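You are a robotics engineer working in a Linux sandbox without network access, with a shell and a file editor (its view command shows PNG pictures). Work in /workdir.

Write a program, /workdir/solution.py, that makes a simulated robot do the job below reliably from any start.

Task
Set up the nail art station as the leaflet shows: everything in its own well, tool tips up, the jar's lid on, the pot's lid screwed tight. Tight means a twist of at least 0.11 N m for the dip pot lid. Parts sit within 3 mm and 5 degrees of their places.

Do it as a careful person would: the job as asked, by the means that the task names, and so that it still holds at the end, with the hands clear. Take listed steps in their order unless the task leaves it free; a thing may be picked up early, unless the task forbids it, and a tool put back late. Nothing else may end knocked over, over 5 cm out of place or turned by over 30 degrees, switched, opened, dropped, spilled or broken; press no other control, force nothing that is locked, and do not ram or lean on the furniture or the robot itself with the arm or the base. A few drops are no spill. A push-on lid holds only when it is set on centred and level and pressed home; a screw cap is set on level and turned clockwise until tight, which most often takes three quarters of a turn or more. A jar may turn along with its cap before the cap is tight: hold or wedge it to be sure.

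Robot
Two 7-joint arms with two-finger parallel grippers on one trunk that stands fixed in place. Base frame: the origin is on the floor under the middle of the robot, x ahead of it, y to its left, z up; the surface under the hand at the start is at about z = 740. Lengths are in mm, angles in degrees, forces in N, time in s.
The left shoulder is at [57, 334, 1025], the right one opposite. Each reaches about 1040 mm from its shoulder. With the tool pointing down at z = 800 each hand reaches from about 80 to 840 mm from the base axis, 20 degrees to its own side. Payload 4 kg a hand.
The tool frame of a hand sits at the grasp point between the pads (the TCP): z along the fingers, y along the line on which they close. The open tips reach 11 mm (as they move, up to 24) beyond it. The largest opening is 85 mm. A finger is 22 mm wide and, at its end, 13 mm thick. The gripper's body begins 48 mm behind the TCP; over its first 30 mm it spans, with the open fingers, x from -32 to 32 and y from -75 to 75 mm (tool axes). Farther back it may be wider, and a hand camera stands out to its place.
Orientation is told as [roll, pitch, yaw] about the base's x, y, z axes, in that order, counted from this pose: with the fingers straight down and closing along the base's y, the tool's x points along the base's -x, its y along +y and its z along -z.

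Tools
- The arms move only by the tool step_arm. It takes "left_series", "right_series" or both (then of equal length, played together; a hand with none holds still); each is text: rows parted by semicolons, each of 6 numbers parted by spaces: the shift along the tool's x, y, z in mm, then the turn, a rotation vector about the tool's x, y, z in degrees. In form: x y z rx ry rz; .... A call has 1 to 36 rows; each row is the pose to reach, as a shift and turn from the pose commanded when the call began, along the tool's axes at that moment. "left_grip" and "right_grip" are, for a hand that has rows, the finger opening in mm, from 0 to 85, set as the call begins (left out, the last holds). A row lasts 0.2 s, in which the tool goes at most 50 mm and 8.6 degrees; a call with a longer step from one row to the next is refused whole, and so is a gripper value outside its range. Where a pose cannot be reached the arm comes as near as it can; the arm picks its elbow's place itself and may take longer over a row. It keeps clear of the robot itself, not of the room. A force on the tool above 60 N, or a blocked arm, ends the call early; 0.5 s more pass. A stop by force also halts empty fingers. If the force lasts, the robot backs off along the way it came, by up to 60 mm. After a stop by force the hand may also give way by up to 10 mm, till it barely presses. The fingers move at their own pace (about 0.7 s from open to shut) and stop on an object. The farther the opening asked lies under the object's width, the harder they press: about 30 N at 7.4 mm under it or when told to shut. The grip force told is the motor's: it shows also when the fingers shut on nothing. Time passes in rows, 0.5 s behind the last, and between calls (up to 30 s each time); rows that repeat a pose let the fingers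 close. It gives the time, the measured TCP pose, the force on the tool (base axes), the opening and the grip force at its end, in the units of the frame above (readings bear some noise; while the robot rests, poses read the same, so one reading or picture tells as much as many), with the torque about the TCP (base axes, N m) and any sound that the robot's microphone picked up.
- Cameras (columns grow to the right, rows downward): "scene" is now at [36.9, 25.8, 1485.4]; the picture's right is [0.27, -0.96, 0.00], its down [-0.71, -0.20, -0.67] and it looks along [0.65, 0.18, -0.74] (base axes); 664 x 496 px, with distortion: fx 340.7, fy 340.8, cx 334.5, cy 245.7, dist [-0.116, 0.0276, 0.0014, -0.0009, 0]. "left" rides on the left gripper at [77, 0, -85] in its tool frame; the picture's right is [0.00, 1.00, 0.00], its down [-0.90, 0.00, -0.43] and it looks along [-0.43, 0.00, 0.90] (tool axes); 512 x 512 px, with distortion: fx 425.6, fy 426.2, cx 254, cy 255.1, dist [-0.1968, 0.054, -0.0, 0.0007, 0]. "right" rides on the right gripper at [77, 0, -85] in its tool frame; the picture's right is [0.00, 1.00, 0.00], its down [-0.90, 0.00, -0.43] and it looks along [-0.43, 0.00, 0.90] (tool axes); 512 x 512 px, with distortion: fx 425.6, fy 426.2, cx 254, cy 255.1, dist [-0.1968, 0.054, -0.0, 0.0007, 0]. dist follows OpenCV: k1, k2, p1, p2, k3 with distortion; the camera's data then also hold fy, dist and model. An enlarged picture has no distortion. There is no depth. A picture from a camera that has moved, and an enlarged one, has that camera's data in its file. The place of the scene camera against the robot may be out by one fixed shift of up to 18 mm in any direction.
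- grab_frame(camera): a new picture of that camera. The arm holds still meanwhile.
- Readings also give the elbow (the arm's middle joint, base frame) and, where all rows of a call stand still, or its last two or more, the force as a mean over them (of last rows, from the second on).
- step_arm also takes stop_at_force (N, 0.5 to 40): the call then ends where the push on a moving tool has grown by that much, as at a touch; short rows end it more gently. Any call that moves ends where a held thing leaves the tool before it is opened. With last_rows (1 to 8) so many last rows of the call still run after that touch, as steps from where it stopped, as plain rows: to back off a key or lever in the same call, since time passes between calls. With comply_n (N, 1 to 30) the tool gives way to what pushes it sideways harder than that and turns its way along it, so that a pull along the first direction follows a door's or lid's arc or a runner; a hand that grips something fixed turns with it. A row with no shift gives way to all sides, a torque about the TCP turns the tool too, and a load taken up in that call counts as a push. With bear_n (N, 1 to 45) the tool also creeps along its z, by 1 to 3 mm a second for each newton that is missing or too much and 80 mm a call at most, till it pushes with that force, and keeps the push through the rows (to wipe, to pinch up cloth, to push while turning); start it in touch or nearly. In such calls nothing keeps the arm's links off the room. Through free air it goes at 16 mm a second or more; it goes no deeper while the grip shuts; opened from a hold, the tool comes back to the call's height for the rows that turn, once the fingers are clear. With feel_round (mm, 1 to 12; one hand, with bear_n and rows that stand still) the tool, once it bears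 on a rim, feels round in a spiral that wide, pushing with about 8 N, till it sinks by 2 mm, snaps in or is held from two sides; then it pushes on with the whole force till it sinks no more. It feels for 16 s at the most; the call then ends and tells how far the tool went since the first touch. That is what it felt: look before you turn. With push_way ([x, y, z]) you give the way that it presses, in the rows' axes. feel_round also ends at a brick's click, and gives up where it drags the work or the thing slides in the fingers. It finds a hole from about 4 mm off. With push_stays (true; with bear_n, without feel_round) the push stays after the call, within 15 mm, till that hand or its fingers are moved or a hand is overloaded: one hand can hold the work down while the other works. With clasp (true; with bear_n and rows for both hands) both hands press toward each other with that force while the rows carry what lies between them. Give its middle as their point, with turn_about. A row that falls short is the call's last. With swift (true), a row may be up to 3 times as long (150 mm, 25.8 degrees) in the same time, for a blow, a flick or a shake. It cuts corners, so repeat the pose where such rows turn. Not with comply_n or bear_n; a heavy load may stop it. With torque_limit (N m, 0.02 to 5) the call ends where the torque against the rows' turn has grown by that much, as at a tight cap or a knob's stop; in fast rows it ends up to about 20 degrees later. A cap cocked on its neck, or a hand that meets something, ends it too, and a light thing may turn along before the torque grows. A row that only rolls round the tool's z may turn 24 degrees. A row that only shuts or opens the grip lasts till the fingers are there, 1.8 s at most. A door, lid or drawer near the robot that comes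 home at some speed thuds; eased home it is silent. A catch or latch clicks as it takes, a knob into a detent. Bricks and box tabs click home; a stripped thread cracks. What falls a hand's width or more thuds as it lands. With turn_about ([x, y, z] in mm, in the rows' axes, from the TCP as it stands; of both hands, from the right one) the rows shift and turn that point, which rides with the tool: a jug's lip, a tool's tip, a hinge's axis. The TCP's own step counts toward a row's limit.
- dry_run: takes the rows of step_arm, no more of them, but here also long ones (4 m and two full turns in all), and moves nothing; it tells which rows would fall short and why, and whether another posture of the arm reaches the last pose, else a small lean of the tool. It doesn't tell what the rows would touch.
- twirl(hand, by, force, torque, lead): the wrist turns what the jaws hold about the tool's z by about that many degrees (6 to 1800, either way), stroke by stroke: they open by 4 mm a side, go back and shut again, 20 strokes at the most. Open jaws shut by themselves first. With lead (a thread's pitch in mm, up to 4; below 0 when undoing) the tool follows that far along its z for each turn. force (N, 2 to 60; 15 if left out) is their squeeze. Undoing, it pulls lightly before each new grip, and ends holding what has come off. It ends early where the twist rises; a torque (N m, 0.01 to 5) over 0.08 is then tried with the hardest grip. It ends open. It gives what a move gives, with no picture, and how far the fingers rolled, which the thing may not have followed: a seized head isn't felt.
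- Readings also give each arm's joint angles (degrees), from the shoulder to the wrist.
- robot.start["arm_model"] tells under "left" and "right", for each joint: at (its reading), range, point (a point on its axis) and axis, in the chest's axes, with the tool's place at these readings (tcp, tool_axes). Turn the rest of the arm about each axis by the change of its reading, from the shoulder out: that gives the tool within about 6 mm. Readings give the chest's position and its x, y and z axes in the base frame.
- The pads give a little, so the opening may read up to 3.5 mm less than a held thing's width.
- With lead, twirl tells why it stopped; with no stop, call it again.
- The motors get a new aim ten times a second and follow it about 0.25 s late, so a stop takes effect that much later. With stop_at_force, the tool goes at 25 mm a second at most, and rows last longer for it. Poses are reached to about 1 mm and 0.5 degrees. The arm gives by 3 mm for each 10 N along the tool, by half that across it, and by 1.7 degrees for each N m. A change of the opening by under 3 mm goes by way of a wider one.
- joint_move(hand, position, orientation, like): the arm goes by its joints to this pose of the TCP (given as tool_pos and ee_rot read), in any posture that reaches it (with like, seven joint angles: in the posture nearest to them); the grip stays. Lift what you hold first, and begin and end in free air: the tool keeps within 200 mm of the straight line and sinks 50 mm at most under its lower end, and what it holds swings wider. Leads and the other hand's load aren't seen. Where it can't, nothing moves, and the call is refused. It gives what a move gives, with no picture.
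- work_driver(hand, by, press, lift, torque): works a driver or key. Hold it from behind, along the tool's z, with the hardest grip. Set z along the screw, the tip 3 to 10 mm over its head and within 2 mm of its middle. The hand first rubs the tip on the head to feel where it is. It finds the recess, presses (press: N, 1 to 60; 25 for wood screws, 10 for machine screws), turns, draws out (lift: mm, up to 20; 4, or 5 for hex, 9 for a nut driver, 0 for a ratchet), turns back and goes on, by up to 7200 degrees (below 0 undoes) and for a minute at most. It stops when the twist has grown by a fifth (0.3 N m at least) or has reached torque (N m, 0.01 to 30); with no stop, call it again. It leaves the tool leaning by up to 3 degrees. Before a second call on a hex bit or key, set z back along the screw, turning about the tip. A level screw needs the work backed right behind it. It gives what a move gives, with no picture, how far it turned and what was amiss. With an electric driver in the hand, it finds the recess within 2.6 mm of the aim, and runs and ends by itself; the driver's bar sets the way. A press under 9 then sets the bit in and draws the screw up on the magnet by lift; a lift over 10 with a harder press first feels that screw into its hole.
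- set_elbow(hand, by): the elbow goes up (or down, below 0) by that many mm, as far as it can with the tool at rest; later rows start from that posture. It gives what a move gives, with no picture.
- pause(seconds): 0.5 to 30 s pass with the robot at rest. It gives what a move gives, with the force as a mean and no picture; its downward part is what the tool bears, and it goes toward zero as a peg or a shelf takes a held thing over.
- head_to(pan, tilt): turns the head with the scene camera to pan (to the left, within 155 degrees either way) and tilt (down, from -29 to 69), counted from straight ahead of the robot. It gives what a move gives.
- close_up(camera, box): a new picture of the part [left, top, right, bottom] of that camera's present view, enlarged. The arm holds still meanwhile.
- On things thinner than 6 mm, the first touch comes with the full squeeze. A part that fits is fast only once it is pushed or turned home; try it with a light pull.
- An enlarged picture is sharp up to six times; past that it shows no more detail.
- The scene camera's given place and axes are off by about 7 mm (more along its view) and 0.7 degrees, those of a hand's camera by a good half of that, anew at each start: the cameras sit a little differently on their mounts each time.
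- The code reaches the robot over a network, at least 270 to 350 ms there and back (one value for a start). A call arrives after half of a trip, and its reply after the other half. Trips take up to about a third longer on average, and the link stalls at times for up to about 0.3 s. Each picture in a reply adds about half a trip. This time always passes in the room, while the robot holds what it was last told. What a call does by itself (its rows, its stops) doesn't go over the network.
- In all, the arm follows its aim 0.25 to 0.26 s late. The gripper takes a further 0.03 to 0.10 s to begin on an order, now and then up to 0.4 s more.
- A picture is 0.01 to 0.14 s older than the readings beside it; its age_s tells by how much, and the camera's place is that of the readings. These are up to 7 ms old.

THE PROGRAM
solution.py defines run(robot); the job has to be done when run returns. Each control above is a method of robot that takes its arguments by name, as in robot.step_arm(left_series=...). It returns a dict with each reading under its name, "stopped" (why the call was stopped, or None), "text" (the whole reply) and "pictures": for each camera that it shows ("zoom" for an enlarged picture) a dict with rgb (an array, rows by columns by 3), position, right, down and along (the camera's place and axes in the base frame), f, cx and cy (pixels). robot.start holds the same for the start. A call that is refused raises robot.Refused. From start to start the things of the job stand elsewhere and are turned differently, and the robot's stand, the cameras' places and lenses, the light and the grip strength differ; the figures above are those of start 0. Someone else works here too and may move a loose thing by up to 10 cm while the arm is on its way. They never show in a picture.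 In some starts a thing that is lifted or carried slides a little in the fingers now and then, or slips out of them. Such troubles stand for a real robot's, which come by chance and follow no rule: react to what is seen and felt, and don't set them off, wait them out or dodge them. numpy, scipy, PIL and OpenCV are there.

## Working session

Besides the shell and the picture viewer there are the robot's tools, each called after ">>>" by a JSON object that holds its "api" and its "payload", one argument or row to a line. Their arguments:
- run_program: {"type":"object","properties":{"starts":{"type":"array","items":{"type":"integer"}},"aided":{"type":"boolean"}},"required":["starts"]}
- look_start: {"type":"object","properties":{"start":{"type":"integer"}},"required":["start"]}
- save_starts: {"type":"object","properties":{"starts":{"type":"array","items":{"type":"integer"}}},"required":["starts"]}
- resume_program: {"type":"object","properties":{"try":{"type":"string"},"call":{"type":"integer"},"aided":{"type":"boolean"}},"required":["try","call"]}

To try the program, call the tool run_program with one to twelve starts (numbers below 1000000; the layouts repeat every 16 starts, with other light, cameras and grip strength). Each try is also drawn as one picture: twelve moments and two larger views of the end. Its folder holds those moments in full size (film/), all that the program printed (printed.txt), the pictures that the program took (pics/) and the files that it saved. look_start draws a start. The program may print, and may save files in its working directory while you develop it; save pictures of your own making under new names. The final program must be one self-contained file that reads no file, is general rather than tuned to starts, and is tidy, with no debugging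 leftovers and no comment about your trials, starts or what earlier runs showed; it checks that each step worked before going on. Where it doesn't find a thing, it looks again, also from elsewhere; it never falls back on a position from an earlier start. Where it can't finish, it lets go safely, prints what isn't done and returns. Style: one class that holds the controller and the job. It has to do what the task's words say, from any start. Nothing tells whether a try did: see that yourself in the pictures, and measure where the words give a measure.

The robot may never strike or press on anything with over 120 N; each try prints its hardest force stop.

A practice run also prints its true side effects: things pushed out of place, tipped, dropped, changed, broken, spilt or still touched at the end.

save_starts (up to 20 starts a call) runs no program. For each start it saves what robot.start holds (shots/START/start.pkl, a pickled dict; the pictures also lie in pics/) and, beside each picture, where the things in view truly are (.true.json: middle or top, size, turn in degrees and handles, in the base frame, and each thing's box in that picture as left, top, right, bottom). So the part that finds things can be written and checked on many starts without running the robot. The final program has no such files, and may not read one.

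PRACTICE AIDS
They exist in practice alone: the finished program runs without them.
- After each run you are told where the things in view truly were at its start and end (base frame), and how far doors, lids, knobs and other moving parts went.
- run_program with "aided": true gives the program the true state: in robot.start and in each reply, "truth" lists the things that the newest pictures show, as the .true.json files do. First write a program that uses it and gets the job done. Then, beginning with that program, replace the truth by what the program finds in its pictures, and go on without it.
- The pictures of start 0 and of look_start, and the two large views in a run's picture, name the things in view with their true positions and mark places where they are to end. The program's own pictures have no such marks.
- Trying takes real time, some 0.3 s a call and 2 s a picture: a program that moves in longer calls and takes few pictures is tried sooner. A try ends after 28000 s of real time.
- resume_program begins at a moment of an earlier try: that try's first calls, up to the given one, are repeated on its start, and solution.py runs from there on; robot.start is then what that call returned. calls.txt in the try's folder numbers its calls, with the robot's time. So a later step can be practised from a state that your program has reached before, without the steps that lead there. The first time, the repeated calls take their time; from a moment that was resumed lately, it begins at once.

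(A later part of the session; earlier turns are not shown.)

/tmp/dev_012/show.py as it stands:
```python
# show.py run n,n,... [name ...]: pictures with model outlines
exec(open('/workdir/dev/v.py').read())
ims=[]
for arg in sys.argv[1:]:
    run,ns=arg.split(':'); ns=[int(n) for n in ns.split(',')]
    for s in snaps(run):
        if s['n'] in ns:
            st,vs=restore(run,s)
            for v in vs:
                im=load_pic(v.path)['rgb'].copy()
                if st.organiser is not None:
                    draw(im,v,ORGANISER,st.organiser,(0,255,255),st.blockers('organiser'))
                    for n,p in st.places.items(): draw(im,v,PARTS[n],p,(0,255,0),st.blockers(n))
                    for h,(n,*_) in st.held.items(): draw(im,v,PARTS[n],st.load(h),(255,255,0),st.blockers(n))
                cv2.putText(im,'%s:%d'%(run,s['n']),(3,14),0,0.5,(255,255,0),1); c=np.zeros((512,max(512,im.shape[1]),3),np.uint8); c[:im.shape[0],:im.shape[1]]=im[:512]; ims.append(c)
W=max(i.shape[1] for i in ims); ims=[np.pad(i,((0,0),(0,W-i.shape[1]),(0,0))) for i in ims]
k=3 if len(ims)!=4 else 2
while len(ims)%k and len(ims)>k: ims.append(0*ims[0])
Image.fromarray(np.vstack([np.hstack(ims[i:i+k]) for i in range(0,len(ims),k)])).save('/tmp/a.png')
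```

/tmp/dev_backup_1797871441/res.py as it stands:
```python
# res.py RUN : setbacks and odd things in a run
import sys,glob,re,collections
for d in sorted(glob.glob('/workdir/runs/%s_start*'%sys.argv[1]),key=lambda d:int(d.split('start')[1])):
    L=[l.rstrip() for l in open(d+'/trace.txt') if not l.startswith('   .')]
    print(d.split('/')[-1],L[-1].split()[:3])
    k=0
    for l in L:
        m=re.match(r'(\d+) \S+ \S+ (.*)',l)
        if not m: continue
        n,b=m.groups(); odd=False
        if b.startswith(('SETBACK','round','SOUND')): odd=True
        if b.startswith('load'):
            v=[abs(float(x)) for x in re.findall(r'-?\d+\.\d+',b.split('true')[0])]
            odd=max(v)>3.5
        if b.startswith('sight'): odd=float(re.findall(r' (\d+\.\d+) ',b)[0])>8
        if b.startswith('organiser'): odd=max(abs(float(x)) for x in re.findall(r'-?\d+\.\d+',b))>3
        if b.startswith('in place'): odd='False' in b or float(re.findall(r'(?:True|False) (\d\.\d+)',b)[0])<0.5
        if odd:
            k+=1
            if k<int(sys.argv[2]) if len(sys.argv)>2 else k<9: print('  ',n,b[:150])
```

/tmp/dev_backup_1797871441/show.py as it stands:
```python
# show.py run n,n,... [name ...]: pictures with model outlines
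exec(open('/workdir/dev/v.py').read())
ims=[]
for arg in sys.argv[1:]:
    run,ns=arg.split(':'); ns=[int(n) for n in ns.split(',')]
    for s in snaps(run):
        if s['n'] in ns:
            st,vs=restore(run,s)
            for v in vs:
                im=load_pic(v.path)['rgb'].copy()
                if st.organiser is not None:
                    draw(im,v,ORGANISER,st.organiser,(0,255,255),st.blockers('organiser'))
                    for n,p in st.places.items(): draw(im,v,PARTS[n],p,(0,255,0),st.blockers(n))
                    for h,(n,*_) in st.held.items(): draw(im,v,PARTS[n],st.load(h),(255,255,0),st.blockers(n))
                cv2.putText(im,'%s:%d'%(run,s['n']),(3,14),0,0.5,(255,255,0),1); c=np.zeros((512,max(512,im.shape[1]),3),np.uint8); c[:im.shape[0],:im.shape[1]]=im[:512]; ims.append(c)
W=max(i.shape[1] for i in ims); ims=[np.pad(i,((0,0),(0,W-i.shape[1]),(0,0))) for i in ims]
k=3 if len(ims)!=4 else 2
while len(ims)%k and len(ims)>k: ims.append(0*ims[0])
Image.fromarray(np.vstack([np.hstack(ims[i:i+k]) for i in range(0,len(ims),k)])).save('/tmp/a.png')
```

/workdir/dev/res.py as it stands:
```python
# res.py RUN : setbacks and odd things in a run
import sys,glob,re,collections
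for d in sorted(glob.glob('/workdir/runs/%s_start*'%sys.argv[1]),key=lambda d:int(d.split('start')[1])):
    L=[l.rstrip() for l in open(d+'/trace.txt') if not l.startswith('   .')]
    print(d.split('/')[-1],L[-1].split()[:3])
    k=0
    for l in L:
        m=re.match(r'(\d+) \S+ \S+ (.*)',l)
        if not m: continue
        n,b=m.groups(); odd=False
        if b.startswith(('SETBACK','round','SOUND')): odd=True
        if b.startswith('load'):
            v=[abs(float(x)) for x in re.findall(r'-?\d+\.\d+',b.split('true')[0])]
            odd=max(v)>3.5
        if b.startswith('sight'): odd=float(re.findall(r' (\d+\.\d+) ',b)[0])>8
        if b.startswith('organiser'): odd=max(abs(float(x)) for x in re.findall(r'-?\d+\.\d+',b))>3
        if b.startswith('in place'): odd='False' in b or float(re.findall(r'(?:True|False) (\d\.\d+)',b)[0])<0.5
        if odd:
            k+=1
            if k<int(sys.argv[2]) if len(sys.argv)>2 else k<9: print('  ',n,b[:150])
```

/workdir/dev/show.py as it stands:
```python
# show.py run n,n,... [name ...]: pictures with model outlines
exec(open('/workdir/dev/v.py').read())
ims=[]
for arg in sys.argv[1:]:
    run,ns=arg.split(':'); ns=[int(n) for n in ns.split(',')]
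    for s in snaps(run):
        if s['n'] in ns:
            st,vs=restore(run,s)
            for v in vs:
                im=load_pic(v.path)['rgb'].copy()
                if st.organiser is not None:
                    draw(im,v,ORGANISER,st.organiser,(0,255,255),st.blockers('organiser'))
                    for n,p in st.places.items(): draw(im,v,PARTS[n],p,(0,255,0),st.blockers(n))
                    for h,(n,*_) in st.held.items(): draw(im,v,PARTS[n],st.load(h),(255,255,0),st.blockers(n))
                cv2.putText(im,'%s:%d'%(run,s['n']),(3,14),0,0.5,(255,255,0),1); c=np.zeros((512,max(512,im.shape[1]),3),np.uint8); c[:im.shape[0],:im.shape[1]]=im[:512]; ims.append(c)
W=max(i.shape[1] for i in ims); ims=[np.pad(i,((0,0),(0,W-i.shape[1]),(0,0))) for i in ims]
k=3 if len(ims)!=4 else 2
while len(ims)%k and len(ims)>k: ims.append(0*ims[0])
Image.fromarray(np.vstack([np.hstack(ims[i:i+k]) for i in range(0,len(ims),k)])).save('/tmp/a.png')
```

>>> {"api": "run_program", "payload": {
  "starts": [50,51,52,53,55,58,59,60],
  "aided": true
}}

```text
start 50: the program ran to its end; ended at 1818 s after 721 calls; force stops 0; side effects: st striper on the floor; picture: runs/017_start50/film.png
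truly, at the start (base frame, mm): desk organiser middle [504.0, 8.0, 757.0], turned -91.0 degrees; amber polish bottle middle [755.0, -181.0, 778.0], turned -176.0 degrees; ivory polish bottle middle [531.0, -251.0, 778.0], turned -155.0 degrees; jade polish bottle middle [716.0, -257.0, 778.0], turned 152.0 degrees; cocoa polish bottle middle [528.0, -191.0, 778.0], turned -170.0 degrees; mixing saucer middle [708.0, -59.0, 749.0], turned -42.0 degrees; dip pot middle [654.0, 153.0, 772.0], turned -94.0 degrees; wipes jar middle [676.0, 407.0, 769.0], turned -99.0 degrees; wipes jar lid middle [511.0, 414.0, 755.0], turned 14.0 degrees; marbling tool middle [582.0, 293.0, 758.0], turned -57.0 degrees; striping brush middle [607.0, 261.0, 758.0], turned -57.0 degrees; flat brush middle [559.0, 326.0, 758.0], turned -57.0 degrees; dip pot lid middle [452.0, -235.0, 747.0], turned 98.0 degrees; brush rest middle [572.0, 286.0, 749.0], turned -57.0 degrees; pleated filter middle [598.0, -465.0, 750.0], turned -94.0 degrees; wrist rest middle [483.0, -520.0, 757.0], turned -92.0 degrees
truly, at the end (base frame, mm): desk organiser middle [504.0, 8.0, 757.0], turned -91.0 degrees; amber polish bottle middle [464.0, 126.0, 794.0], turned -101.0 degrees; ivory polish bottle middle [463.0, 73.0, 794.0], turned -90.0 degrees; jade polish bottle middle [463.0, 22.0, 794.0], turned 178.0 degrees; cocoa polish bottle middle [463.0, -31.0, 794.0], turned 174.0 degrees; mixing saucer middle [464.0, -99.0, 776.0], turned -90.0 degrees; dip pot middle [546.0, 118.0, 784.0], turned -91.0 degrees; wipes jar middle [545.0, 40.0, 783.0], turned -92.0 degrees; wipes jar lid middle [545.0, 40.0, 820.0], turned -16.0 degrees; marbling tool middle [549.0, -32.0, 813.0], turned -106.0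 degrees; striping brush middle [41.0, 290.0, 4.0], turned 51.0 degrees; flat brush middle [548.0, -112.0, 811.0], turned -92.0 degrees; dip pot lid middle [546.0, 118.0, 814.0], turned -124.0 degrees; wrist rest middle [483.0, -520.0, 757.0], turned -92.0 degrees; teal mailer right front ear middle [465.0, 574.0, 741.0], turned to -0.0 degrees (shut 90.0, open 0.0); teal mailer right outer wall middle [543.0, 565.0, 741.0], turned to -0.0 degrees (shut 90.0, open 0.0)
truly, parts that move: teal mailer right front ear turns from 90 (shut) to 0 (open) degrees: -0 at the start, -0 to -0 on the way, -0 at the end; teal mailer right outer wall turns from 90 (shut) to 0 (open) degrees: -0 at the start, -0 to -0 on the way, -0 at the end; teal mailer right wall top turns from 90 (shut) to 0 (open) degrees: -0 at the start, -0 to -0 on the way, -0 at the end; teal mailer right inner wall turns from 90 (shut) to 0 (open) degrees: -0 at the start, -0 to -0 on the way, -0 at the end; teal mailer right lid wing turns from 90 (shut) to 0 (open) degrees: 0 at the start, 0 to 0 on the way, 0 at the end; teal mailer right back ear turns from 90 (shut) to 0 (open) degrees: 0 at the start, 0 to 0 on the way, 0 at the end
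39 jar it slipped out of the fingers
not done: ['striping brush']

start 51: the program ran to its end; ended at 1314 s after 479 calls; force stops 0; side effects: none; picture: runs/017_start51/film.png
truly, at the start (base frame, mm): desk organiser middle [394.0, -4.0, 757.0], turned -95.0 degrees; amber polish bottle middle [377.0, -233.0, 778.0], turned -26.0 degrees; ivory polish bottle middle [632.0, -244.0, 778.0], turned 57.0 degrees; jade polish bottle middle [304.0, -255.0, 778.0], turned -116.0 degrees; cocoa polish bottle middle [452.0, -204.0, 778.0], turned -144.0 degrees; mixing saucer middle [528.0, -270.0, 749.0], turned 107.0 degrees; dip pot middle [547.0, 21.0, 772.0], turned 134.0 degrees; wipes jar middle [592.0, 351.0, 769.0], turned -135.0 degrees; wipes jar lid middle [575.0, 196.0, 755.0], turned -127.0 degrees; marbling tool middle [405.0, 296.0, 758.0], turned -58.0 degrees; striping brush middle [429.0, 264.0, 758.0], turned -58.0 degrees; flat brush middle [382.0, 329.0, 758.0], turned -58.0 degrees; dip pot lid middle [707.0, -293.0, 747.0], turned 179.0 degrees; pleated filter middle [448.0, -515.0, 750.0], turned -94.0 degrees; brush rest middle [395.0, 289.0, 749.0], turned -58.0 degrees; station leaflet middle [766.0, 69.0, 873.0], turned -92.0 degrees
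truly, at the end (base frame, mm): desk organiser middle [394.0, -4.0, 757.0], turned -95.0 degrees; amber polish bottle middle [363.0, 116.0, 794.0], turned 10.0 degrees; ivory polish bottle middle [358.0, 64.0, 794.0], turned 173.0 degrees; jade polish bottle middle [353.0, 12.0, 794.0], turned 174.0 degrees; cocoa polish bottle middle [349.0, -40.0, 794.0], turned -133.0 degrees; mixing saucer middle [345.0, -108.0, 776.0], turned -95.0 degrees; dip pot middle [444.0, 102.0, 784.0], turned 84.0 degrees; wipes jar middle [437.0, 25.0, 783.0], turned -172.0 degrees; wipes jar lid middle [437.0, 26.0, 820.0], turned -134.0 degrees; marbling tool middle [653.0, -61.0, 744.0], turned -12.0 degrees; striping brush middle [437.0, 256.0, 748.0], turned 62.0 degrees; flat brush middle [429.0, -127.0, 811.0], turned -95.0 degrees; dip pot lid middle [444.0, 102.0, 814.0], turned 74.0 degrees; pleated filter middle [448.0, -515.0, 750.0], turned -94.0 degrees; teal mailer right back ear middle [471.0, 524.0, 741.0], turned to 0.0 degrees (shut 90.0, open 0.0); pleated filter middle [448.0, -630.0, 750.0], turned -85.0 degrees
truly, parts that move: teal mailer right back ear turns from 90 (shut) to 0 (open) degrees: 0 at the start, 0 to 0 on the way, 0 at the end; teal mailer back wall turns from 90 (shut) to 0 (open) degrees: -0 at the start, -0 to -0 on the way, -0 at the end; teal mailer right outer wall turns from 90 (shut) to 0 (open) degrees: -0 at the start, -0 to -0 on the way, -0 at the end; teal mailer right lid wing turns from 90 (shut) to 0 (open) degrees: 0 at the start, 0 to 0 on the way, 0 at the end; teal mailer right inner wall turns from 90 (shut) to 0 (open) degrees: -0 at the start, -0 to -0 on the way, -0 at the end; teal mailer right wall top turns from 90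 (shut) to 0 (open) degrees: -0 at the start, -0 to -0 on the way, -0 at the end
341 striping brush the fingers met something on their way
not done: ['striping brush', 'marbling tool']

start 52: the program ran to its end; ended at 1334 s after 537 calls; force stops 0; side effects: none; picture: runs/017_start52/film.png
truly, at the start (base frame, mm): desk organiser middle [443.0, 171.0, 757.0], turned -91.0 degrees; amber polish bottle middle [534.0, -34.0, 778.0], turned -23.0 degrees; ivory polish bottle middle [591.0, 233.0, 778.0], turned -29.0 degrees; jade polish bottle middle [490.0, -189.0, 778.0], turned 67.0 degrees; cocoa polish bottle middle [361.0, -179.0, 778.0], turned 176.0 degrees; mixing saucer middle [574.0, -146.0, 749.0], turned 36.0 degrees; dip pot middle [547.0, 513.0, 772.0], turned 9.0 degrees; wipes jar middle [698.0, 423.0, 769.0], turned 165.0 degrees; wipes jar lid middle [591.0, 45.0, 755.0], turned 27.0 degrees; marbling tool middle [505.0, 407.0, 758.0], turned -73.0 degrees; striping brush middle [520.0, 369.0, 758.0], turned -73.0 degrees; flat brush middle [492.0, 444.0, 758.0], turned -73.0 degrees; dip pot lid middle [611.0, 165.0, 747.0], turned 162.0 degrees; brush rest middle [494.0, 403.0, 749.0], turned -73.0 degrees; teal mailer right inner wall middle [443.0, 605.0, 741.0], turned to -0.0 degrees (shut 90.0, open 0.0); teal mailer right wall top middle [443.0, 635.0, 741.0], turned to -0.0 degrees (shut 90.0, open 0.0)
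truly, at the end (base frame, mm): desk organiser middle [443.0, 171.0, 757.0], turned -91.0 degrees; amber polish bottle middle [405.0, 289.0, 794.0], turned -24.0 degrees; ivory polish bottle middle [403.0, 237.0, 794.0], turned -91.0 degrees; jade polish bottle middle [401.0, 184.0, 794.0], turned 179.0 degrees; cocoa polish bottle middle [401.0, 131.0, 794.0], turned -140.0 degrees; mixing saucer middle [401.0, 65.0, 776.0], turned -91.0 degrees; dip pot middle [486.0, 279.0, 784.0], turned -91.0 degrees; wipes jar middle [485.0, 201.0, 783.0], turned -160.0 degrees; wipes jar lid middle [485.0, 201.0, 820.0], turned 43.0 degrees; marbling tool middle [487.0, 130.0, 813.0], turned -135.0 degrees; striping brush middle [542.0, 337.0, 744.0], turned -79.0 degrees; flat brush middle [485.0, 50.0, 811.0], turned -91.0 degrees; dip pot lid middle [486.0, 279.0, 814.0], turned 26.0 degrees; dust collector case middle [433.0, -670.0, 780.0], turned -90.0 degrees; teal mailer right inner wall middle [443.0, 605.0, 741.0], turned to -0.0 degrees (shut 90.0, open 0.0); teal mailer right wall top middle [443.0, 635.0, 741.0], turned to -0.0 degrees (shut 90.0, open 0.0)
truly, parts that move: teal mailer right inner wall turns from 90 (shut) to 0 (open) degrees: -0 at the start, -0 to -0 on the way, -0 at the end; teal mailer right wall top turns from 90 (shut) to 0 (open) degrees: -0 at the start, -0 to -0 on the way, -0 at the end; teal mailer right outer wall turns from 90 (shut) to 0 (open) degrees: -0 at the start, -0 to -0 on the way, -0 at the end; teal mailer right lid wing turns from 90 (shut) to 0 (open) degrees: 0 at the start, 0 to 0 on the way, 0 at the end
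34 jar it was moved
not done: ['striping brush']

start 53: the program ran to its end; ended at 1190 s after 449 calls; force stops 0; side effects: none; picture: runs/017_start53/film.png
truly, at the start (base frame, mm): desk organiser middle [382.0, -7.0, 757.0], turned -82.0 degrees; amber polish bottle middle [372.0, -246.0, 778.0], turned 5.0 degrees; ivory polish bottle middle [459.0, -223.0, 778.0], turned -91.0 degrees; jade polish bottle middle [383.0, -309.0, 778.0], turned 145.0 degrees; cocoa polish bottle middle [551.0, -95.0, 778.0], turned 157.0 degrees; mixing saucer middle [535.0, -171.0, 749.0], turned 105.0 degrees; dip pot middle [355.0, 418.0, 772.0], turned -51.0 degrees; wipes jar middle [525.0, 418.0, 769.0], turned 57.0 degrees; wipes jar lid middle [716.0, 223.0, 755.0], turned 53.0 degrees; marbling tool middle [452.0, 285.0, 758.0], turned -121.0 degrees; striping brush middle [434.0, 249.0, 758.0], turned -121.0 degrees; flat brush middle [471.0, 320.0, 758.0], turned -121.0 degrees; dip pot lid middle [555.0, 39.0, 747.0], turned -154.0 degrees; brush rest middle [442.0, 291.0, 749.0], turned -121.0 degrees; station leaflet middle [753.0, -86.0, 873.0], turned -81.0 degrees; teal mailer right inner wall middle [393.0, 505.0, 741.0], turned to -0.0 degrees (shut 90.0, open 0.0)
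truly, at the end (base frame, mm): desk organiser middle [382.0, -7.0, 757.0], turned -82.0 degrees; amber polish bottle middle [323.0, 103.0, 794.0], turned -112.0 degrees; ivory polish bottle middle [331.0, 51.0, 794.0], turned 6.0 degrees; jade polish bottle middle [339.0, 0.0, 794.0], turned -172.0 degrees; cocoa polish bottle middle [346.0, -52.0, 794.0], turned 151.0 degrees; mixing saucer middle [358.0, -120.0, 776.0], turned -80.0 degrees; dip pot middle [405.0, 108.0, 784.0], turned -81.0 degrees; wipes jar middle [418.0, 31.0, 783.0], turned 35.0 degrees; wipes jar lid middle [417.0, 32.0, 820.0], turned 20.0 degrees; marbling tool middle [432.0, -40.0, 813.0], turned -111.0 degrees; striping brush middle [438.0, -79.0, 816.0], turned -96.0 degrees; flat brush middle [443.0, -119.0, 811.0], turned -81.0 degrees; dip pot lid middle [405.0, 108.0, 814.0], turned 19.0 degrees; pleated filter middle [448.0, -580.0, 750.0], turned -85.0 degrees; teal mailer right back ear middle [471.0, 574.0, 741.0], turned to 0.0 degrees (shut 90.0, open 0.0); pleated filter middle [448.0, -465.0, 750.0], turned -94.0 degrees
truly, parts that move: teal mailer right inner wall turns from 90 (shut) to 0 (open) degrees: -0 at the start, -0 to -0 on the way, -0 at the end; teal mailer right back ear turns from 90 (shut) to 0 (open) degrees: 0 at the start, 0 to 0 on the way, 0 at the end; teal mailer right outer wall turns from 90 (shut) to 0 (open) degrees: -0 at the start, -0 to -0 on the way, -0 at the end; teal mailer right wall top turns from 90 (shut) to 0 (open) degrees: -0 at the start, -0 to -0 on the way, -0 at the end
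54 jar it slipped out of the fingers
183 saucer it slipped out of the fingers
not done: []

start 55: the program ran to its end; ended at 2078 s after 682 calls; force stops 0; side effects: none; picture: runs/017_start55/film.png
truly, at the start (base frame, mm): desk organiser middle [439.0, 12.0, 757.0], turned -92.0 degrees; amber polish bottle middle [450.0, -282.0, 778.0], turned 170.0 degrees; ivory polish bottle middle [453.0, -194.0, 778.0], turned 138.0 degrees; jade polish bottle middle [335.0, -182.0, 778.0], turned 85.0 degrees; cocoa polish bottle middle [649.0, -160.0, 778.0], turned 26.0 degrees; mixing saucer middle [597.0, -16.0, 749.0], turned -110.0 degrees; dip pot middle [628.0, 311.0, 772.0], turned 13.0 degrees; wipes jar middle [585.0, 438.0, 769.0], turned 137.0 degrees; wipes jar lid middle [330.0, 241.0, 755.0], turned -110.0 degrees; marbling tool middle [494.0, 270.0, 758.0], turned -64.0 degrees; striping brush middle [514.0, 236.0, 758.0], turned -64.0 degrees; flat brush middle [475.0, 306.0, 758.0], turned -64.0 degrees; dip pot lid middle [350.0, -257.0, 747.0], turned -97.0 degrees; brush rest middle [483.0, 265.0, 749.0], turned -64.0 degrees; teal mailer right inner wall middle [443.0, 505.0, 741.0], turned to -0.0 degrees (shut 90.0, open 0.0); teal mailer right wall top middle [443.0, 535.0, 741.0], turned to -0.0 degrees (shut 90.0, open 0.0)
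truly, at the end (base frame, mm): desk organiser middle [439.0, 12.0, 757.0], turned -92.0 degrees; amber polish bottle middle [401.0, 131.0, 794.0], turned -164.0 degrees; ivory polish bottle middle [399.0, 78.0, 794.0], turned 177.0 degrees; jade polish bottle middle [134.0, -175.0, 60.0], turned -110.0 degrees; cocoa polish bottle middle [396.0, -26.0, 794.0], turned 38.0 degrees; mixing saucer middle [395.0, -94.0, 776.0], turned -92.0 degrees; dip pot middle [484.0, 121.0, 784.0], turned -92.0 degrees; wipes jar middle [481.0, 42.0, 783.0], turned 106.0 degrees; wipes jar lid middle [480.0, 42.0, 820.0], turned -171.0 degrees; marbling tool middle [482.0, -30.0, 813.0], turned -123.0 degrees; striping brush middle [481.0, -70.0, 816.0], turned 162.0 degrees; flat brush middle [478.0, -109.0, 811.0], turned -115.0 degrees; dip pot lid middle [484.0, 121.0, 814.0], turned 96.0 degrees; teal mailer right outer wall middle [443.0, 565.0, 741.0], turned to -0.0 degrees (shut 90.0, open 0.0); teal mailer right wall top middle [443.0, 535.0, 741.0], turned to -0.0 degrees (shut 90.0, open 0.0); wrist rest middle [383.0, -520.0, 757.0], turned -92.0 degrees
truly, parts that move: teal mailer right inner wall turns from 90 (shut) to 0 (open) degrees: -0 at the start, -0 to -0 on the way, -0 at the end; teal mailer right wall top turns from 90 (shut) to 0 (open) degrees: -0 at the start, -0 to -0 on the way, -0 at the end; teal mailer right outer wall turns from 90 (shut) to 0 (open) degrees: -0 at the start, -0 to -0 on the way, -0 at the end; teal mailer right lid wing turns from 90 (shut) to 0 (open) degrees: 0 at the start, 0 to 0 on the way, 0 at the end; teal mailer right back ear turns from 90 (shut) to 0 (open) degrees: 0 at the start, 0 to 0 on the way, 0 at the end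; teal mailer right front ear turns from 90 (shut) to 0 (open) degrees: -0 at the start, -0 to -0 on the way, -0 at the end
286 jade it was not found
not done: ['jade']

start 58: the program ran to its end; ended at 1551 s after 584 calls; force stops 0; side effects: none; picture: runs/017_start58/film.png
truly, at the start (base frame, mm): desk organiser middle [501.0, 65.0, 757.0], turned -89.0 degrees; amber polish bottle middle [732.0, -230.0, 778.0], turned 64.0 degrees; ivory polish bottle middle [413.0, -289.0, 778.0], turned 72.0 degrees; jade polish bottle middle [363.0, 57.0, 778.0], turned -122.0 degrees; cocoa polish bottle middle [658.0, -25.0, 778.0], turned -76.0 degrees; mixing saucer middle [443.0, -180.0, 749.0], turned -85.0 degrees; dip pot middle [679.0, -106.0, 772.0], turned 99.0 degrees; wipes jar middle [669.0, 431.0, 769.0], turned -115.0 degrees; wipes jar lid middle [543.0, -188.0, 755.0], turned -164.0 degrees; marbling tool middle [537.0, 301.0, 758.0], turned -95.0 degrees; striping brush middle [536.0, 261.0, 758.0], turned -95.0 degrees; flat brush middle [539.0, 341.0, 758.0], turned -95.0 degrees; dip pot lid middle [531.0, -278.0, 747.0], turned 173.0 degrees; brush rest middle [525.0, 302.0, 749.0], turned -95.0 degrees; pleated filter middle [548.0, -465.0, 750.0], turned -94.0 degrees; wrist rest middle [433.0, -520.0, 757.0], turned -92.0 degrees
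truly, at the end (base frame, mm): desk organiser middle [501.0, 65.0, 757.0], turned -89.0 degrees; amber polish bottle middle [456.0, 182.0, 794.0], turned 95.0 degrees; ivory polish bottle middle [458.0, 128.0, 794.0], turned -179.0 degrees; jade polish bottle middle [460.0, 77.0, 794.0], turned -88.0 degrees; cocoa polish bottle middle [459.0, 24.0, 794.0], turned -56.0 degrees; mixing saucer middle [463.0, -43.0, 776.0], turned -89.0 degrees; dip pot middle [539.0, 175.0, 784.0], turned 92.0 degrees; wipes jar middle [541.0, 98.0, 783.0], turned -145.0 degrees; wipes jar lid middle [540.0, 98.0, 820.0], turned -119.0 degrees; marbling tool middle [547.0, 26.0, 813.0], turned -119.0 degrees; striping brush middle [548.0, -14.0, 816.0], turned -103.0 degrees; flat brush middle [549.0, -54.0, 811.0], turned -44.0 degrees; dip pot lid middle [539.0, 175.0, 814.0], turned 22.0 degrees; wrist rest middle [433.0, -520.0, 757.0], turned -92.0 degrees; teal mailer right outer wall middle [493.0, 565.0, 741.0], turned to -0.0 degrees (shut 90.0, open 0.0); teal mailer right wall top middle [493.0, 535.0, 741.0], turned to -0.0 degrees (shut 90.0, open 0.0)
truly, parts that move: teal mailer right outer wall turns from 90 (shut) to 0 (open) degrees: -0 at the start, -0 to -0 on the way, -0 at the end; teal mailer right wall top turns from 90 (shut) to 0 (open) degrees: -0 at the start, -0 to -0 on the way, -0 at the end; teal mailer right front ear turns from 90 (shut) to 0 (open) degrees: -0 at the start, -0 to -0 on the way, -0 at the end; teal mailer right lid wing turns from 90 (shut) to 0 (open) degrees: 0 at the start, 0 to 0 on the way, 0 at the end; teal mailer right back ear turns from 90 (shut) to 0 (open) degrees: 0 at the start, 0 to 0 on the way, 0 at the end; teal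 mailer right inner wall turns from 90 (shut) to 0 (open) degrees: -0 at the start, -0 to -0 on the way, -0 at the end
74 pot it slipped out of the fingers
89 pot it slipped out of the fingers
not done: []

start 59: the program ran to its end; ended at 1215 s after 469 calls; force stops 0; side effects: none; picture: runs/017_start59/film.png
truly, at the start (base frame, mm): desk organiser middle [488.0, -45.0, 757.0], turned -91.0 degrees; amber polish bottle middle [369.0, -193.0, 778.0], turned -173.0 degrees; ivory polish bottle middle [533.0, -431.0, 778.0], turned 168.0 degrees; jade polish bottle middle [421.0, -370.0, 778.0], turned 178.0 degrees; cocoa polish bottle middle [364.0, 15.0, 778.0], turned -90.0 degrees; mixing saucer middle [552.0, -309.0, 749.0], turned -48.0 degrees; dip pot middle [662.0, 151.0, 772.0], turned 51.0 degrees; wipes jar middle [616.0, 235.0, 769.0], turned 159.0 degrees; wipes jar lid middle [632.0, -204.0, 755.0], turned 127.0 degrees; marbling tool middle [473.0, 252.0, 758.0], turned -110.0 degrees; striping brush middle [462.0, 213.0, 758.0], turned -110.0 degrees; flat brush middle [485.0, 290.0, 758.0], turned -110.0 degrees; dip pot lid middle [464.0, -277.0, 747.0], turned 1.0 degrees; brush rest middle [462.0, 256.0, 749.0], turned -110.0 degrees; teal mailer right inner wall middle [493.0, 404.0, 741.0], turned to -0.0 degrees (shut 90.0, open 0.0); teal mailer right wall top middle [493.0, 435.0, 741.0], turned to -0.0 degrees (shut 90.0, open 0.0)
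truly, at the end (base frame, mm): desk organiser middle [488.0, -45.0, 757.0], turned -91.0 degrees; amber polish bottle middle [448.0, 73.0, 794.0], turned -133.0 degrees; ivory polish bottle middle [448.0, 20.0, 794.0], turned -90.0 degrees; jade polish bottle middle [447.0, -32.0, 794.0], turned 88.0 degrees; cocoa polish bottle middle [446.0, -84.0, 794.0], turned -92.0 degrees; mixing saucer middle [446.0, -152.0, 776.0], turned -92.0 degrees; dip pot middle [531.0, 64.0, 784.0], turned -91.0 degrees; wipes jar middle [528.0, -13.0, 783.0], turned 136.0 degrees; wipes jar lid middle [528.0, -12.0, 820.0], turned 142.0 degrees; marbling tool middle [532.0, -87.0, 813.0], turned -121.0 degrees; striping brush middle [531.0, -126.0, 816.0], turned -106.0 degrees; flat brush middle [530.0, -166.0, 811.0], turned -92.0 degrees; dip pot lid middle [531.0, 64.0, 814.0], turned -148.0 degrees; wrist rest middle [433.0, -620.0, 757.0], turned -92.0 degrees; teal mailer middle [493.0, 580.0, 741.0], turned -90.0 degrees; teal mailer front wall middle [414.0, 580.0, 741.0], turned to 0.0 degrees (shut 90.0, open 0.0)
truly, parts that move: teal mailer right inner wall turns from 90 (shut) to 0 (open) degrees: -0 at the start, -0 to -0 on the way, -0 at the end; teal mailer right wall top turns from 90 (shut) to 0 (open) degrees: -0 at the start, -0 to -0 on the way, -0 at the end; teal mailer front wall turns from 90 (shut) to 0 (open) degrees: 0 at the start, 0 to 0 on the way, 0 at the end; teal mailer right front ear turns from 90 (shut) to 0 (open) degrees: -0 at the start, -0 to -0 on the way, -0 at the end
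not done: []

start 60: the program ran to its end; ended at 1410 s after 467 calls; force stops 0; side effects: none; picture: runs/017_start60/film.png
truly, at the start (base frame, mm): desk organiser middle [522.0, 96.0, 757.0], turned -84.0 degrees; amber polish bottle middle [457.0, -156.0, 778.0], turned 74.0 degrees; ivory polish bottle middle [420.0, -243.0, 778.0], turned 159.0 degrees; jade polish bottle middle [620.0, -171.0, 778.0], turned 1.0 degrees; cocoa polish bottle middle [659.0, 42.0, 778.0], turned -119.0 degrees; mixing saucer middle [540.0, -133.0, 749.0], turned 96.0 degrees; dip pot middle [713.0, 210.0, 772.0], turned -145.0 degrees; wipes jar middle [709.0, 491.0, 769.0], turned -22.0 degrees; wipes jar lid middle [698.0, -111.0, 755.0], turned -134.0 degrees; marbling tool middle [528.0, 364.0, 758.0], turned -76.0 degrees; striping brush middle [541.0, 325.0, 758.0], turned -76.0 degrees; flat brush middle [517.0, 402.0, 758.0], turned -76.0 degrees; dip pot lid middle [825.0, -147.0, 747.0], turned 107.0 degrees; brush rest middle [517.0, 361.0, 749.0], turned -76.0 degrees; teal mailer right inner wall middle [493.0, 555.0, 741.0], turned to -0.0 degrees (shut 90.0, open 0.0); pleated filter middle [548.0, -415.0, 750.0], turned -94.0 degrees
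truly, at the end (base frame, mm): desk organiser middle [522.0, 96.0, 757.0], turned -84.0 degrees; amber polish bottle middle [469.0, 209.0, 794.0], turned 50.0 degrees; ivory polish bottle middle [473.0, 156.0, 794.0], turned -176.0 degrees; jade polish bottle middle [479.0, 104.0, 794.0], turned 96.0 degrees; cocoa polish bottle middle [485.0, 51.0, 794.0], turned -148.0 degrees; mixing saucer middle [494.0, -15.0, 776.0], turned -83.0 degrees; dip pot middle [550.0, 210.0, 784.0], turned 97.0 degrees; wipes jar middle [559.0, 131.0, 783.0], turned -46.0 degrees; wipes jar lid middle [559.0, 131.0, 820.0], turned -114.0 degrees; marbling tool middle [456.0, 45.0, 778.0], turned -175.0 degrees; striping brush middle [576.0, 21.0, 816.0], turned 36.0 degrees; flat brush middle [579.0, -18.0, 811.0], turned -85.0 degrees; dip pot lid middle [550.0, 210.0, 814.0], turned -109.0 degrees; teal mailer right inner wall middle [493.0, 555.0, 741.0], turned to -0.0 degrees (shut 90.0, open 0.0); teal mailer right wall top middle [493.0, 585.0, 741.0], turned to -0.0 degrees (shut 90.0, open 0.0); wrist rest middle [433.0, -470.0, 757.0], turned -92.0 degrees
truly, parts that move: teal mailer right inner wall turns from 90 (shut) to 0 (open) degrees: -0 at the start, -0 to -0 on the way, -0 at the end; teal mailer right wall top turns from 90 (shut) to 0 (open) degrees: -0 at the start, -0 to -0 on the way, -0 at the end; teal mailer right outer wall turns from 90 (shut) to 0 (open) degrees: -0 at the start, -0 to -0 on the way, -0 at the end; teal mailer right lid wing turns from 90 (shut) to 0 (open) degrees: 0 at the start, 0 to 0 on the way, 0 at the end; teal mailer right back ear turns from 90 (shut) to 0 (open) degrees: 0 at the start, 0 to 0 on the way, 0 at the end
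not done: ['marbling tool']
```

```bash
cd /workdir/dev; sed -i "s/('SETBACK','round','SOUND')/('SETBACK','round','SOUND','DROP')/" res.py; python res.py 017 30 | grep -v dropped | cut -c1-170
```

```text
017_start50 ['720', 't1804', 'r2847']
   39 SETBACK jar it slipped out of the fingers @play<play<travel<reach_out<line_up<insert<put_away<put_away
   47 round jar [629.6, 272.8] True [633.8, 332.0, 740.9]@0.0 err[-0.2, 0.0, 0.9] true@-61.0/0
   80 DROP pot [637.5, 147.5, 794.3]@85.8
   87 round pot [637.5, 147.5] True [638.8, 146.9, 741.0]@-9.5 err[-0.2, -0.1, 1.0] true@-99.0/0
   140 DROP pot lid [469.8, -163.5, 812.4]@0.0
   149 round pot lid [469.8, -163.5] True [470.7, -211.6, 754.5]@86.9/176.5 err[-0.3, -0.2, 0.5] true@-104.0/180
   311 load ivory [-1.4, 0.0, 18.8] [0.1, -0.2, -0.0] err[-0.9, 0.4, 0.0] true@-95.0/3
   394 DROP amber [606.5, -21.9, 823.0]@30.5
   401 round amber [606.5, -21.8] True [606.6, -21.5, 740.1]@0.0 err[0.6, 0.5, 0.1] true@-161.0/0
   466 SOUND heard thud
   466 DROP striping brush [450.7, 92.5, 920.6]@0.3/44.9
   467 SOUND heard thud, thud
   473 round striping brush [451.0, 57.2] False None [[41.0, 290.0, 4.0], 90]
   485 round striping brush [451.0, 57.2] False None [[41.0, 290.0, 4.0], 90]
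   491 round striping brush [370.0, 30.0] False None [[41.0, 290.0, 4.0], 90]
   497 round striping brush [570.0, 30.0] False None [[41.0, 290.0, 4.0], 90]
   497 SETBACK striping brush it was not found @seek<pick<put_away<put_away
   503 round striping brush [451.0, 57.2] False None [[41.0, 290.0, 4.0], 90]
   514 round striping brush [370.0, 230.0] False None [[41.0, 290.0, 4.0], 90]
   520 round striping brush [570.0, 230.0] False None [[41.0, 290.0, 4.0], 90]
   527 round striping brush [370.0, -170.0] False None [[41.0, 290.0, 4.0], 90]
   527 SETBACK striping brush it was not found @seek<pick<put_away<put_away
   534 round striping brush [451.0, 57.2] False None [[41.0, 290.0, 4.0], 90]
   545 round striping brush [570.0, -170.0] False None [[41.0, 290.0, 4.0], 90]
   545 round striping brush [770.0, 30.0] False None [[41.0, 290.0, 4.0], 90]
017_start51 ['478', 't1300', 'r2016']
   140 SOUND heard thud
   140 DROP saucer [496.9, -244.9, 835.3]@133.3
   147 round saucer [496.9, -244.9] True [498.5, -244.8, 741.7]@-0.0 err[0.5, 0.2, 1.7] true@134.0/0
   241 DROP amber [373.5, -143.1, 815.6]@6.8
   248 round amber [373.6, -143.1] True [374.2, -142.0, 775.1]@-0.0 err[0.2, -0.0, 1.1] true@-17.0/0
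   259 load amber [0.4, 0.6, 7.9] [0.2, 1.3, -0.1] err[0.1, -0.2, 0.1] true@9.0/0
   319 DROP striping brush [428.4, 141.3, 893.1]@-62.7/54.8
   327 round striping brush [447.1, 104.9] False None [[437.0, 256.0, 748.0], 90]
   335 sight striping brush 98.48 [375.4, 288.2, 752.3]@-27.5/90.0 err[0.5, -0.1, 4.3] true@62.0/90
   341 SETBACK striping brush the fingers met something on their way @pick<put_away<put_away
   345 SETBACK striping brush no hand can get hold of it @choose<choose<pick<put_away<put_away
   352 round striping brush [417.1, 266.9] True [376.3, 290.0, 752.2]@-28.8/91.7 err[0.6, 0.3, 2.2] true@62.0/90
   360 SETBACK striping brush the fingers met something on their way @pick<put_away<put_away
   368 sight striping brush 16.89 [383.4, 286.4, 739.3]@-27.4/91.7 err[8.5, -1.8, -10.7] true@62.0/90
   368 SETBACK striping brush it was moved @pick<put_away<put_away
   370 SETBACK striping brush no hand can get hold of it @choose<choose<pick<put_away<put_away
   377 round striping brush [427.8, 263.4] True [374.3, 287.3, 743.6]@-26.1/84.4 err[-0.1, 0.7, 2.5] true@62.0/90
   380 sight striping brush 94.75 [458.8, 246.2, 731.4]@151.9/95.6 err[-39.7, 23.0, -23.5] true@62.0/90
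   380 SETBACK striping brush no hand can get hold of it @choose<choose<pick<put_away<put_away
   386 round striping brush [414.9, 269.6] True [376.3, 290.1, 753.1]@-28.8/91.8 err[0.7, 0.5, 3.0] true@62.0/90
   388 sight striping brush 10.93 [372.8, 292.8, 743.1]@-28.6/91.8 err[-2.8, 3.3, -7.0] true@62.0/90
   388 SETBACK striping brush no hand can get hold of it @choose<choose<pick<put_away<put_away
   399 SOUND heard thud
   399 DROP marbling tool [439.1, 119.9, 909.0]@-76.7/49.9
   406 round marbling tool [447.9, 82.7] False None [[653.0, -61.0, 744.0], 90]
017_start52 ['536', 't1319', 'r2106']
   34 sight jar 57.52 [691.8, 365.1, 740.0]@-0.0 err[-1.2, -0.9, 0.0] true@165.0/0
   34 SETBACK jar it was moved @pick<put_away<put_away
   48 SOUND heard thud
   48 DROP jar [586.9, 283.8, 852.4]@-8.2
   55 round jar [586.8, 283.8] True [588.0, 284.1, 740.8]@0.0 err[-0.0, 0.1, 0.8] true@156.0/0
   113 DROP jar lid [557.1, 95.5, 811.4]@9.2
   120 round jar lid [557.1, 95.6] True [556.7, 94.4, 740.8]@-0.0 err[-0.3, -0.6, 0.8] true@44.0/0
   186 DROP saucer [429.9, 29.7, 818.4]@-70.3
   195 round saucer [429.9, 29.8] True [429.4, 7.7, 759.9]@-91.9/47.5 err[0.2, 0.1, 1.0] true@-55.0/48
   379 SOUND heard thud
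   379 DROP striping brush [441.8, 303.3, 859.9]@-7.3/78.2
   386 round striping brush [490.4, 297.1] True [473.9, 324.6, 744.0]@10.5/90.0 err[0.7, 0.4, 0.0] true@-79.0/90
   395 SETBACK striping brush the fingers met something on their way @pick<put_away<put_away
   397 SETBACK striping brush no hand can get hold of it @choose<choose<pick<put_away<put_away
   403 round striping brush [518.8, 332.9] True [473.7, 325.3, 746.6]@10.5/90.1 err[0.5, 1.0, 2.5] true@-79.0/90
   411 SETBACK striping brush the fingers met something on their way @pick<put_away<put_away
   421 SETBACK striping brush the fingers met something on their way @pick<put_away<put_away
   423 SETBACK striping brush no hand can get hold of it @choose<choose<pick<put_away<put_away
   429 round striping brush [518.6, 332.7] True [473.6, 324.9, 746.1]@10.7/89.8 err[0.4, 0.9, 2.3] true@-79.0/90
   431 SETBACK striping brush no hand can get hold of it @choose<choose<pick<put_away<put_away
   437 round striping brush [520.0, 332.7] True [473.6, 325.1, 746.2]@10.5/89.7 err[0.4, 0.9, 2.5] true@-79.0/90
   443 SETBACK striping brush it was moved @pick<put_away<put_away
017_start53 ['448', 't1175', 'r2056']
   38 DROP jar [427.3, 67.4, 813.4]@-33.4
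   45 round jar [427.4, 67.4] True [428.6, 67.1, 774.6]@0.0 err[-0.4, 0.1, 0.6] true@24.0/0
   54 SETBACK jar it slipped out of the fingers @play<play<travel<reach_out<line_up<insert<put_away<put_away
   60 round jar [418.4, 29.7] True [435.0, 76.4, 774.9]@-0.0 err[-0.0, -0.6, 0.9] true@27.0/0
   113 SOUND heard thud
   113 DROP jar lid [716.1, 224.9, 916.7]@-0.0
   120 round jar lid [716.1, 224.8] True [718.7, 229.3, 740.4]@-0.0 err[-0.3, 0.3, 0.4] true@42.0/0
   183 SETBACK saucer it slipped out of the fingers @play<play<travel<reach_out<line_up<insert<put_away<put_away
   191 round saucer [514.9, -164.1] True [531.6, -171.4, 740.5]@0.0 err[0.6, -0.4, 0.5] true@106.0/0
   286 DROP amber [352.3, -111.0, 832.4]@14.8
   293 round amber [352.3, -110.9] True [350.8, -103.1, 789.6]@-62.0/82.1 err[0.4, 0.6, -0.2] true@26.0/82
017_start55 ['681', 't2065', 'r3573']
   57 DROP pot [530.1, 183.0, 812.4]@-57.1
   65 round pot [530.3, 183.0] True [543.7, 198.5, 772.7]@56.3/91.6 err[0.5, 0.1, 1.8] true@-33.0/90
   132 DROP jar lid [430.0, 108.8, 849.8]@-21.4
   140 round jar lid [430.0, 108.8] True [429.7, 109.4, 774.5]@0.0 err[-0.3, -0.6, 0.5] true@-140.0/0
   254 SOUND heard thud, thud
   254 DROP jade [354.4, -117.5, 816.8]@23.4
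   261 round jade [354.5, -117.5] False None [[134.0, -175.0, 60.0], 96]
   273 round jade [354.5, -117.5] False None [[134.0, -175.0, 60.0], 96]
   279 round jade [370.0, -170.0] False None [[134.0, -175.0, 60.0], 96]
   286 round jade [370.0, 30.0] False None [[134.0, -175.0, 60.0], 96]
   286 SETBACK jade it was not found @seek<pick<put_away<put_away
   294 round jade [354.5, -117.5] False None [[134.0, -175.0, 60.0], 96]
   306 round jade [570.0, -170.0] False None [[134.0, -175.0, 60.0], 96]
   312 round jade [370.0, -370.0] False None [[134.0, -175.0, 60.0], 96]
   320 round jade [570.0, 30.0] False None [[134.0, -175.0, 60.0], 96]
   320 SETBACK jade it was not found @seek<pick<put_away<put_away
   328 round jade [354.5, -117.5] False None [[134.0, -175.0, 60.0], 96]
   339 round jade [570.0, -370.0] False None [[134.0, -175.0, 60.0], 96]
   347 round jade [370.0, 230.0] False None [[134.0, -175.0, 60.0], 96]
   353 round jade [570.0, 230.0] False None [[134.0, -175.0, 60.0], 96]
   353 SETBACK jade it was not found @seek<pick<put_away<put_away
   361 round jade [354.5, -117.5] False None [[134.0, -175.0, 60.0], 96]
   373 round jade [770.0, -170.0] False None [[134.0, -175.0, 60.0], 96]
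   373 round jade [770.0, 30.0] False None [[134.0, -175.0, 60.0], 96]
   381 round jade [770.0, -370.0] False None [[134.0, -175.0, 60.0], 96]
   381 SETBACK jade it was not found @seek<pick<put_away<put_away
017_start58 ['583', 't1536', 'r2667']
   57 DROP pot [628.9, -8.7, 850.4]@96.4
   64 round pot [628.9, -8.6] True [731.5, 41.7, 765.5]@131.0/90.4 err[0.5, -0.1, 0.3] true@-139.0/90
   74 SETBACK pot it slipped out of the fingers @play<play<travel<reach_out<hand_over<put_away<put_away
   80 round pot [655.4, 63.4] True [728.9, 51.3, 802.9]@-22.9/179.4 err[0.2, 0.2, -1.1] true@134.0/180
   89 SETBACK pot it slipped out of the fingers @play<play<travel<reach_out<hand_over<put_away<put_away
   95 round pot [702.6, 57.2] True [722.1, 55.4, 803.8]@53.7/179.8 err[0.2, 0.5, -0.2] true@130.0/180
   175 DROP pot lid [534.5, -184.5, 762.1]@0.4
   184 round pot lid [534.5, -184.5] True [536.0, -183.6, 741.0]@0.0 err[-0.0, 0.4, 1.0] true@172.0/0
   256 SETBACK cocoa it is not where it was @sight<sight<pick<put_away<put_away
   262 round cocoa [657.5, -23.9] True [673.0, -37.7, 757.7]@-41.8/96.1 err[0.2, 0.1, -0.4] true@-141.0/97
   303 load cocoa [2.8, -0.4, -4.2] [0.3, 0.7, 0.0] err[-1.0, 0.2, -0.3] true@-71.0/0
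   362 DROP ivory [429.4, -130.0, 776.4]@23.1
   369 round ivory [429.3, -130.2] True [429.7, -129.1, 740.6]@26.2 err[-0.3, -0.1, 0.6] true@113.0/0
   430 DROP flat brush [458.8, 205.6, 872.7]@-56.9/62.5
   437 round flat brush [483.1, 168.5] True [475.4, 234.5, 777.9]@-79.8/89.7 err[-0.1, 0.0, 0.2] true@-169.0/90
   495 sight striping brush 102.84 [464.9, 268.2, 746.4]@-5.2/90.0 err[-1.4, 0.9, -11.6] true@-95.0/90
   498 sight striping brush 97.00 [561.4, 259.7, 742.1]@175.0/90.0 err[-44.3, 4.9, -15.9] true@-95.0/90
   498 SETBACK striping brush it was moved @pick<put_away<put_away
   500 SETBACK striping brush no hand can get hold of it @choose<choose<pick<put_away<put_away
   506 round striping brush [511.6, 264.1] True [466.6, 267.3, 758.0]@-5.4/90.0 err[0.3, -0.3, -0.0] true@-95.0/90
017_start59 ['468', 't1201', 'r2085']
   39 DROP jar [559.9, 73.7, 812.9]@-20.0
   46 round jar [559.9, 73.5] True [561.0, 72.7, 774.8]@-0.0 err[-0.0, -0.3, 0.8] true@138.0/0
   73 DROP pot [573.6, 94.1, 811.1]@-41.6
   80 round pot [573.6, 94.1] True [590.5, 127.9, 765.6]@-3.0/90.4 err[0.5, 0.2, 0.3] true@-93.0/90
   90 load pot [-0.6, 0.4, -1.2] [-0.2, -4.2, -0.2] err[-0.3, 1.0, 0.8] true@-180.0/49
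   134 DROP jar lid [608.4, -160.1, 803.2]@-0.6
   141 round jar lid [608.5, -160.1] True [608.6, -158.9, 739.8]@-0.0 err[-0.4, 0.1, -0.2] true@135.0/0
   236 DROP jade [425.9, -295.5, 758.2]@17.8
   245 round jade [425.9, -295.6] True [419.4, -282.0, 757.1]@112.5/95.0 err[-0.1, -0.0, -0.2] true@-157.0/97
   329 SETBACK amber it slipped out of the fingers @play<play<travel<reach_out<line_up<insert<put_away<put_away
   335 round amber [392.7, -111.0] True [371.3, -164.8, 740.3]@-0.0 err[0.3, 0.2, 0.3] true@-161.0/0
017_start60 ['466', 't1395', 'r2281']
   112 DROP pot lid [639.8, -39.2, 808.7]@32.6
   121 round pot lid [639.8, -39.2] True [688.0, -44.0, 754.2]@10.0/176.1 err[0.4, 0.1, 0.3] true@29.0/180
   212 DROP cocoa [652.1, 42.9, 775.8]@-1.2
   219 round cocoa [652.2, 42.9] True [652.9, 42.6, 740.8]@-0.0 err[-0.1, -0.4, 0.8] true@-123.0/0
   342 SOUND heard thud
   342 DROP striping brush [451.7, 107.4, 919.8]@-83.9/47.4
   349 round striping brush [455.6, 70.8] True [444.9, 115.1, 778.8]@-86.1/89.9 err[-0.4, 0.3, 1.0] true@4.0/90
   406 SOUND heard thud
   406 DROP marbling tool [449.8, 110.3, 921.3]@-84.7/47.5
   414 round marbling tool [453.2, 73.6] True [449.5, 111.1, 780.2]@-84.8/90.2 err[-0.4, -0.6, 2.0] true@-175.0/90
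   416 SETBACK marbling tool no hand can get hold of it @choose<choose<pick<put_away<put_away
   422 round marbling tool [455.7, 64.3] True [450.3, 111.8, 778.0]@-85.0/89.8 err[0.2, 0.1, 0.1] true@-175.0/90
   422 SETBACK marbling tool no hand can get hold of it @choose<choose<pick<put_away<put_away
   428 round marbling tool [454.7, 62.0] True [449.8, 111.6, 780.4]@-84.7/90.5 err[-0.0, -0.1, 1.9] true@-175.0/90
   430 SETBACK marbling tool no hand can get hold of it @choose<choose<pick<put_away<put_away
   436 round marbling tool [455.5, 62.6] True [450.5, 111.6, 778.7]@-85.0/90.0 err[0.4, -0.1, 0.7] true@-175.0/90
   438 SETBACK marbling tool no hand can get hold of it @choose<choose<pick<put_away<put_away
   444 round marbling tool [454.8, 61.6] True [450.6, 111.6, 778.1]@-85.0/90.1 err[0.5, -0.1, 0.1] true@-175.0/90
   444 SETBACK marbling tool no hand can get hold of it @choose<choose<pick<put_away<put_away
   450 round marbling tool [455.0, 61.8] True [450.6, 111.9, 778.4]@-85.1/89.8 err[0.3, 0.2, 0.6] true@-175.0/90
   452 SETBACK marbling tool no hand can get hold of it @choose<choose<pick<put_away<put_away
   458 round marbling tool [454.5, 63.0] True [450.5, 111.7, 778.2]@-84.9/90.2 err[0.5, 0.0, -0.0] true@-175.0/90
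   458 SETBACK marbling tool no hand can get hold of it @choose<choose<pick<put_away<put_away
```

```bash
cd /workdir/dev && grep "striping" ../runs/017_start58/trace.txt | head -8 | cut -c1-170; grep " find " ../runs/017_start53/trace.txt | head -13 | cut -c1-150; python show.py 017_start58:495,498 017_start51:335,380 017_start52:392,408
```

```text
27 t81 r255 find striping brush 0.58 0.61 [566.5, 257.3, 758.0]@174.0/90.0 err[-39.1, 3.6, -0.0] true@-95.0/90
492 t1326 r2393 choose striping brush left [174.8, 0.0, -0.0] cost=28.31 lean=90 back=0.00 more=20 direct=True
495 t1335 r2403 sight striping brush 102.84 [464.9, 268.2, 746.4]@-5.2/90.0 err[-1.4, 0.9, -11.6] true@-95.0/90
495 t1335 r2404 choose striping brush left [174.8, -0.0, 0.0] cost=37.43 lean=-90 back=3.01 more=20 direct=True
498 t1340 r2411 sight striping brush 97.00 [561.4, 259.7, 742.1]@175.0/90.0 err[-44.3, 4.9, -15.9] true@-95.0/90
498 t1340 r2411 SETBACK striping brush it was moved @pick<put_away<put_away
500 t1345 r2416 SETBACK striping brush no hand can get hold of it @choose<choose<pick<put_away<put_away
506 t1363 r2441 find striping brush 0.79 0.77 [466.6, 267.3, 758.0]@-5.4/90.0 err[0.3, -0.3, -0.0] true@-95.0/90
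27 t80 r152 find jar 0.66 0.83 [523.2, 416.7, 740.0]@0.0 err[-1.8, -1.3, -0.0] true@57.0/0
27 t80 r176 find pot 0.77 0.84 [355.1, 418.3, 740.0]@39.1 err[0.1, 0.3, -0.0] true@-51.0/0
27 t80 r191 find pot lid 0.82 0.93 [554.4, 39.6, 740.0]@-0.0 err[-0.6, 0.6, -0.0] true@-154.0/0
27 t80 r203 find amber 0.89 0.90 [372.6, -246.1, 740.0]@-0.0 err[0.6, -0.1, -0.0] true@5.0/0
27 t80 r222 find jade 0.83 0.90 [384.2, -309.0, 740.0]@-35.6 err[1.2, -0.0, -0.0] true@145.0/0
27 t80 r238 find cocoa 0.79 0.91 [550.9, -94.4, 740.0]@-0.0 err[-0.1, 0.6, -0.0] true@157.0/0
27 t80 r249 find flat brush 0.72 0.85 [414.5, 353.2, 758.0]@-31.3/90.0 err[-0.5, -0.7, -0.0] true@-121.0/90
27 t80 r265 find striping brush 0.64 0.88 [371.8, 282.8, 758.0]@-30.7/90.0 err[-2.0, -2.0, -0.0] true@-121.0/90
27 t80 r282 find marbling tool 0.63 0.95 [392.4, 317.2, 758.0]@-30.8/90.0 err[-2.1, -2.1, -0.0] true@-121.0/90
27 t80 r318 find ivory 0.68 0.79 [459.6, -222.6, 740.0]@-2.0 err[0.6, 0.4, -0.0] true@-91.0/0
27 t80 r338 find saucer 0.72 0.78 [535.5, -170.7, 740.0]@0.0 err[0.5, 0.3, -0.0] true@105.0/0
27 t80 r348 find jar lid 0.73 0.81 [713.1, 222.3, 740.0]@-0.0 err[-2.9, -0.7, -0.0] true@53.0/0
45 t155 r421 find jar 0.68 0.77 [428.6, 67.1, 774.0]@0.0 err[-0.4, 0.1, -0.0] true@24.0/0
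```

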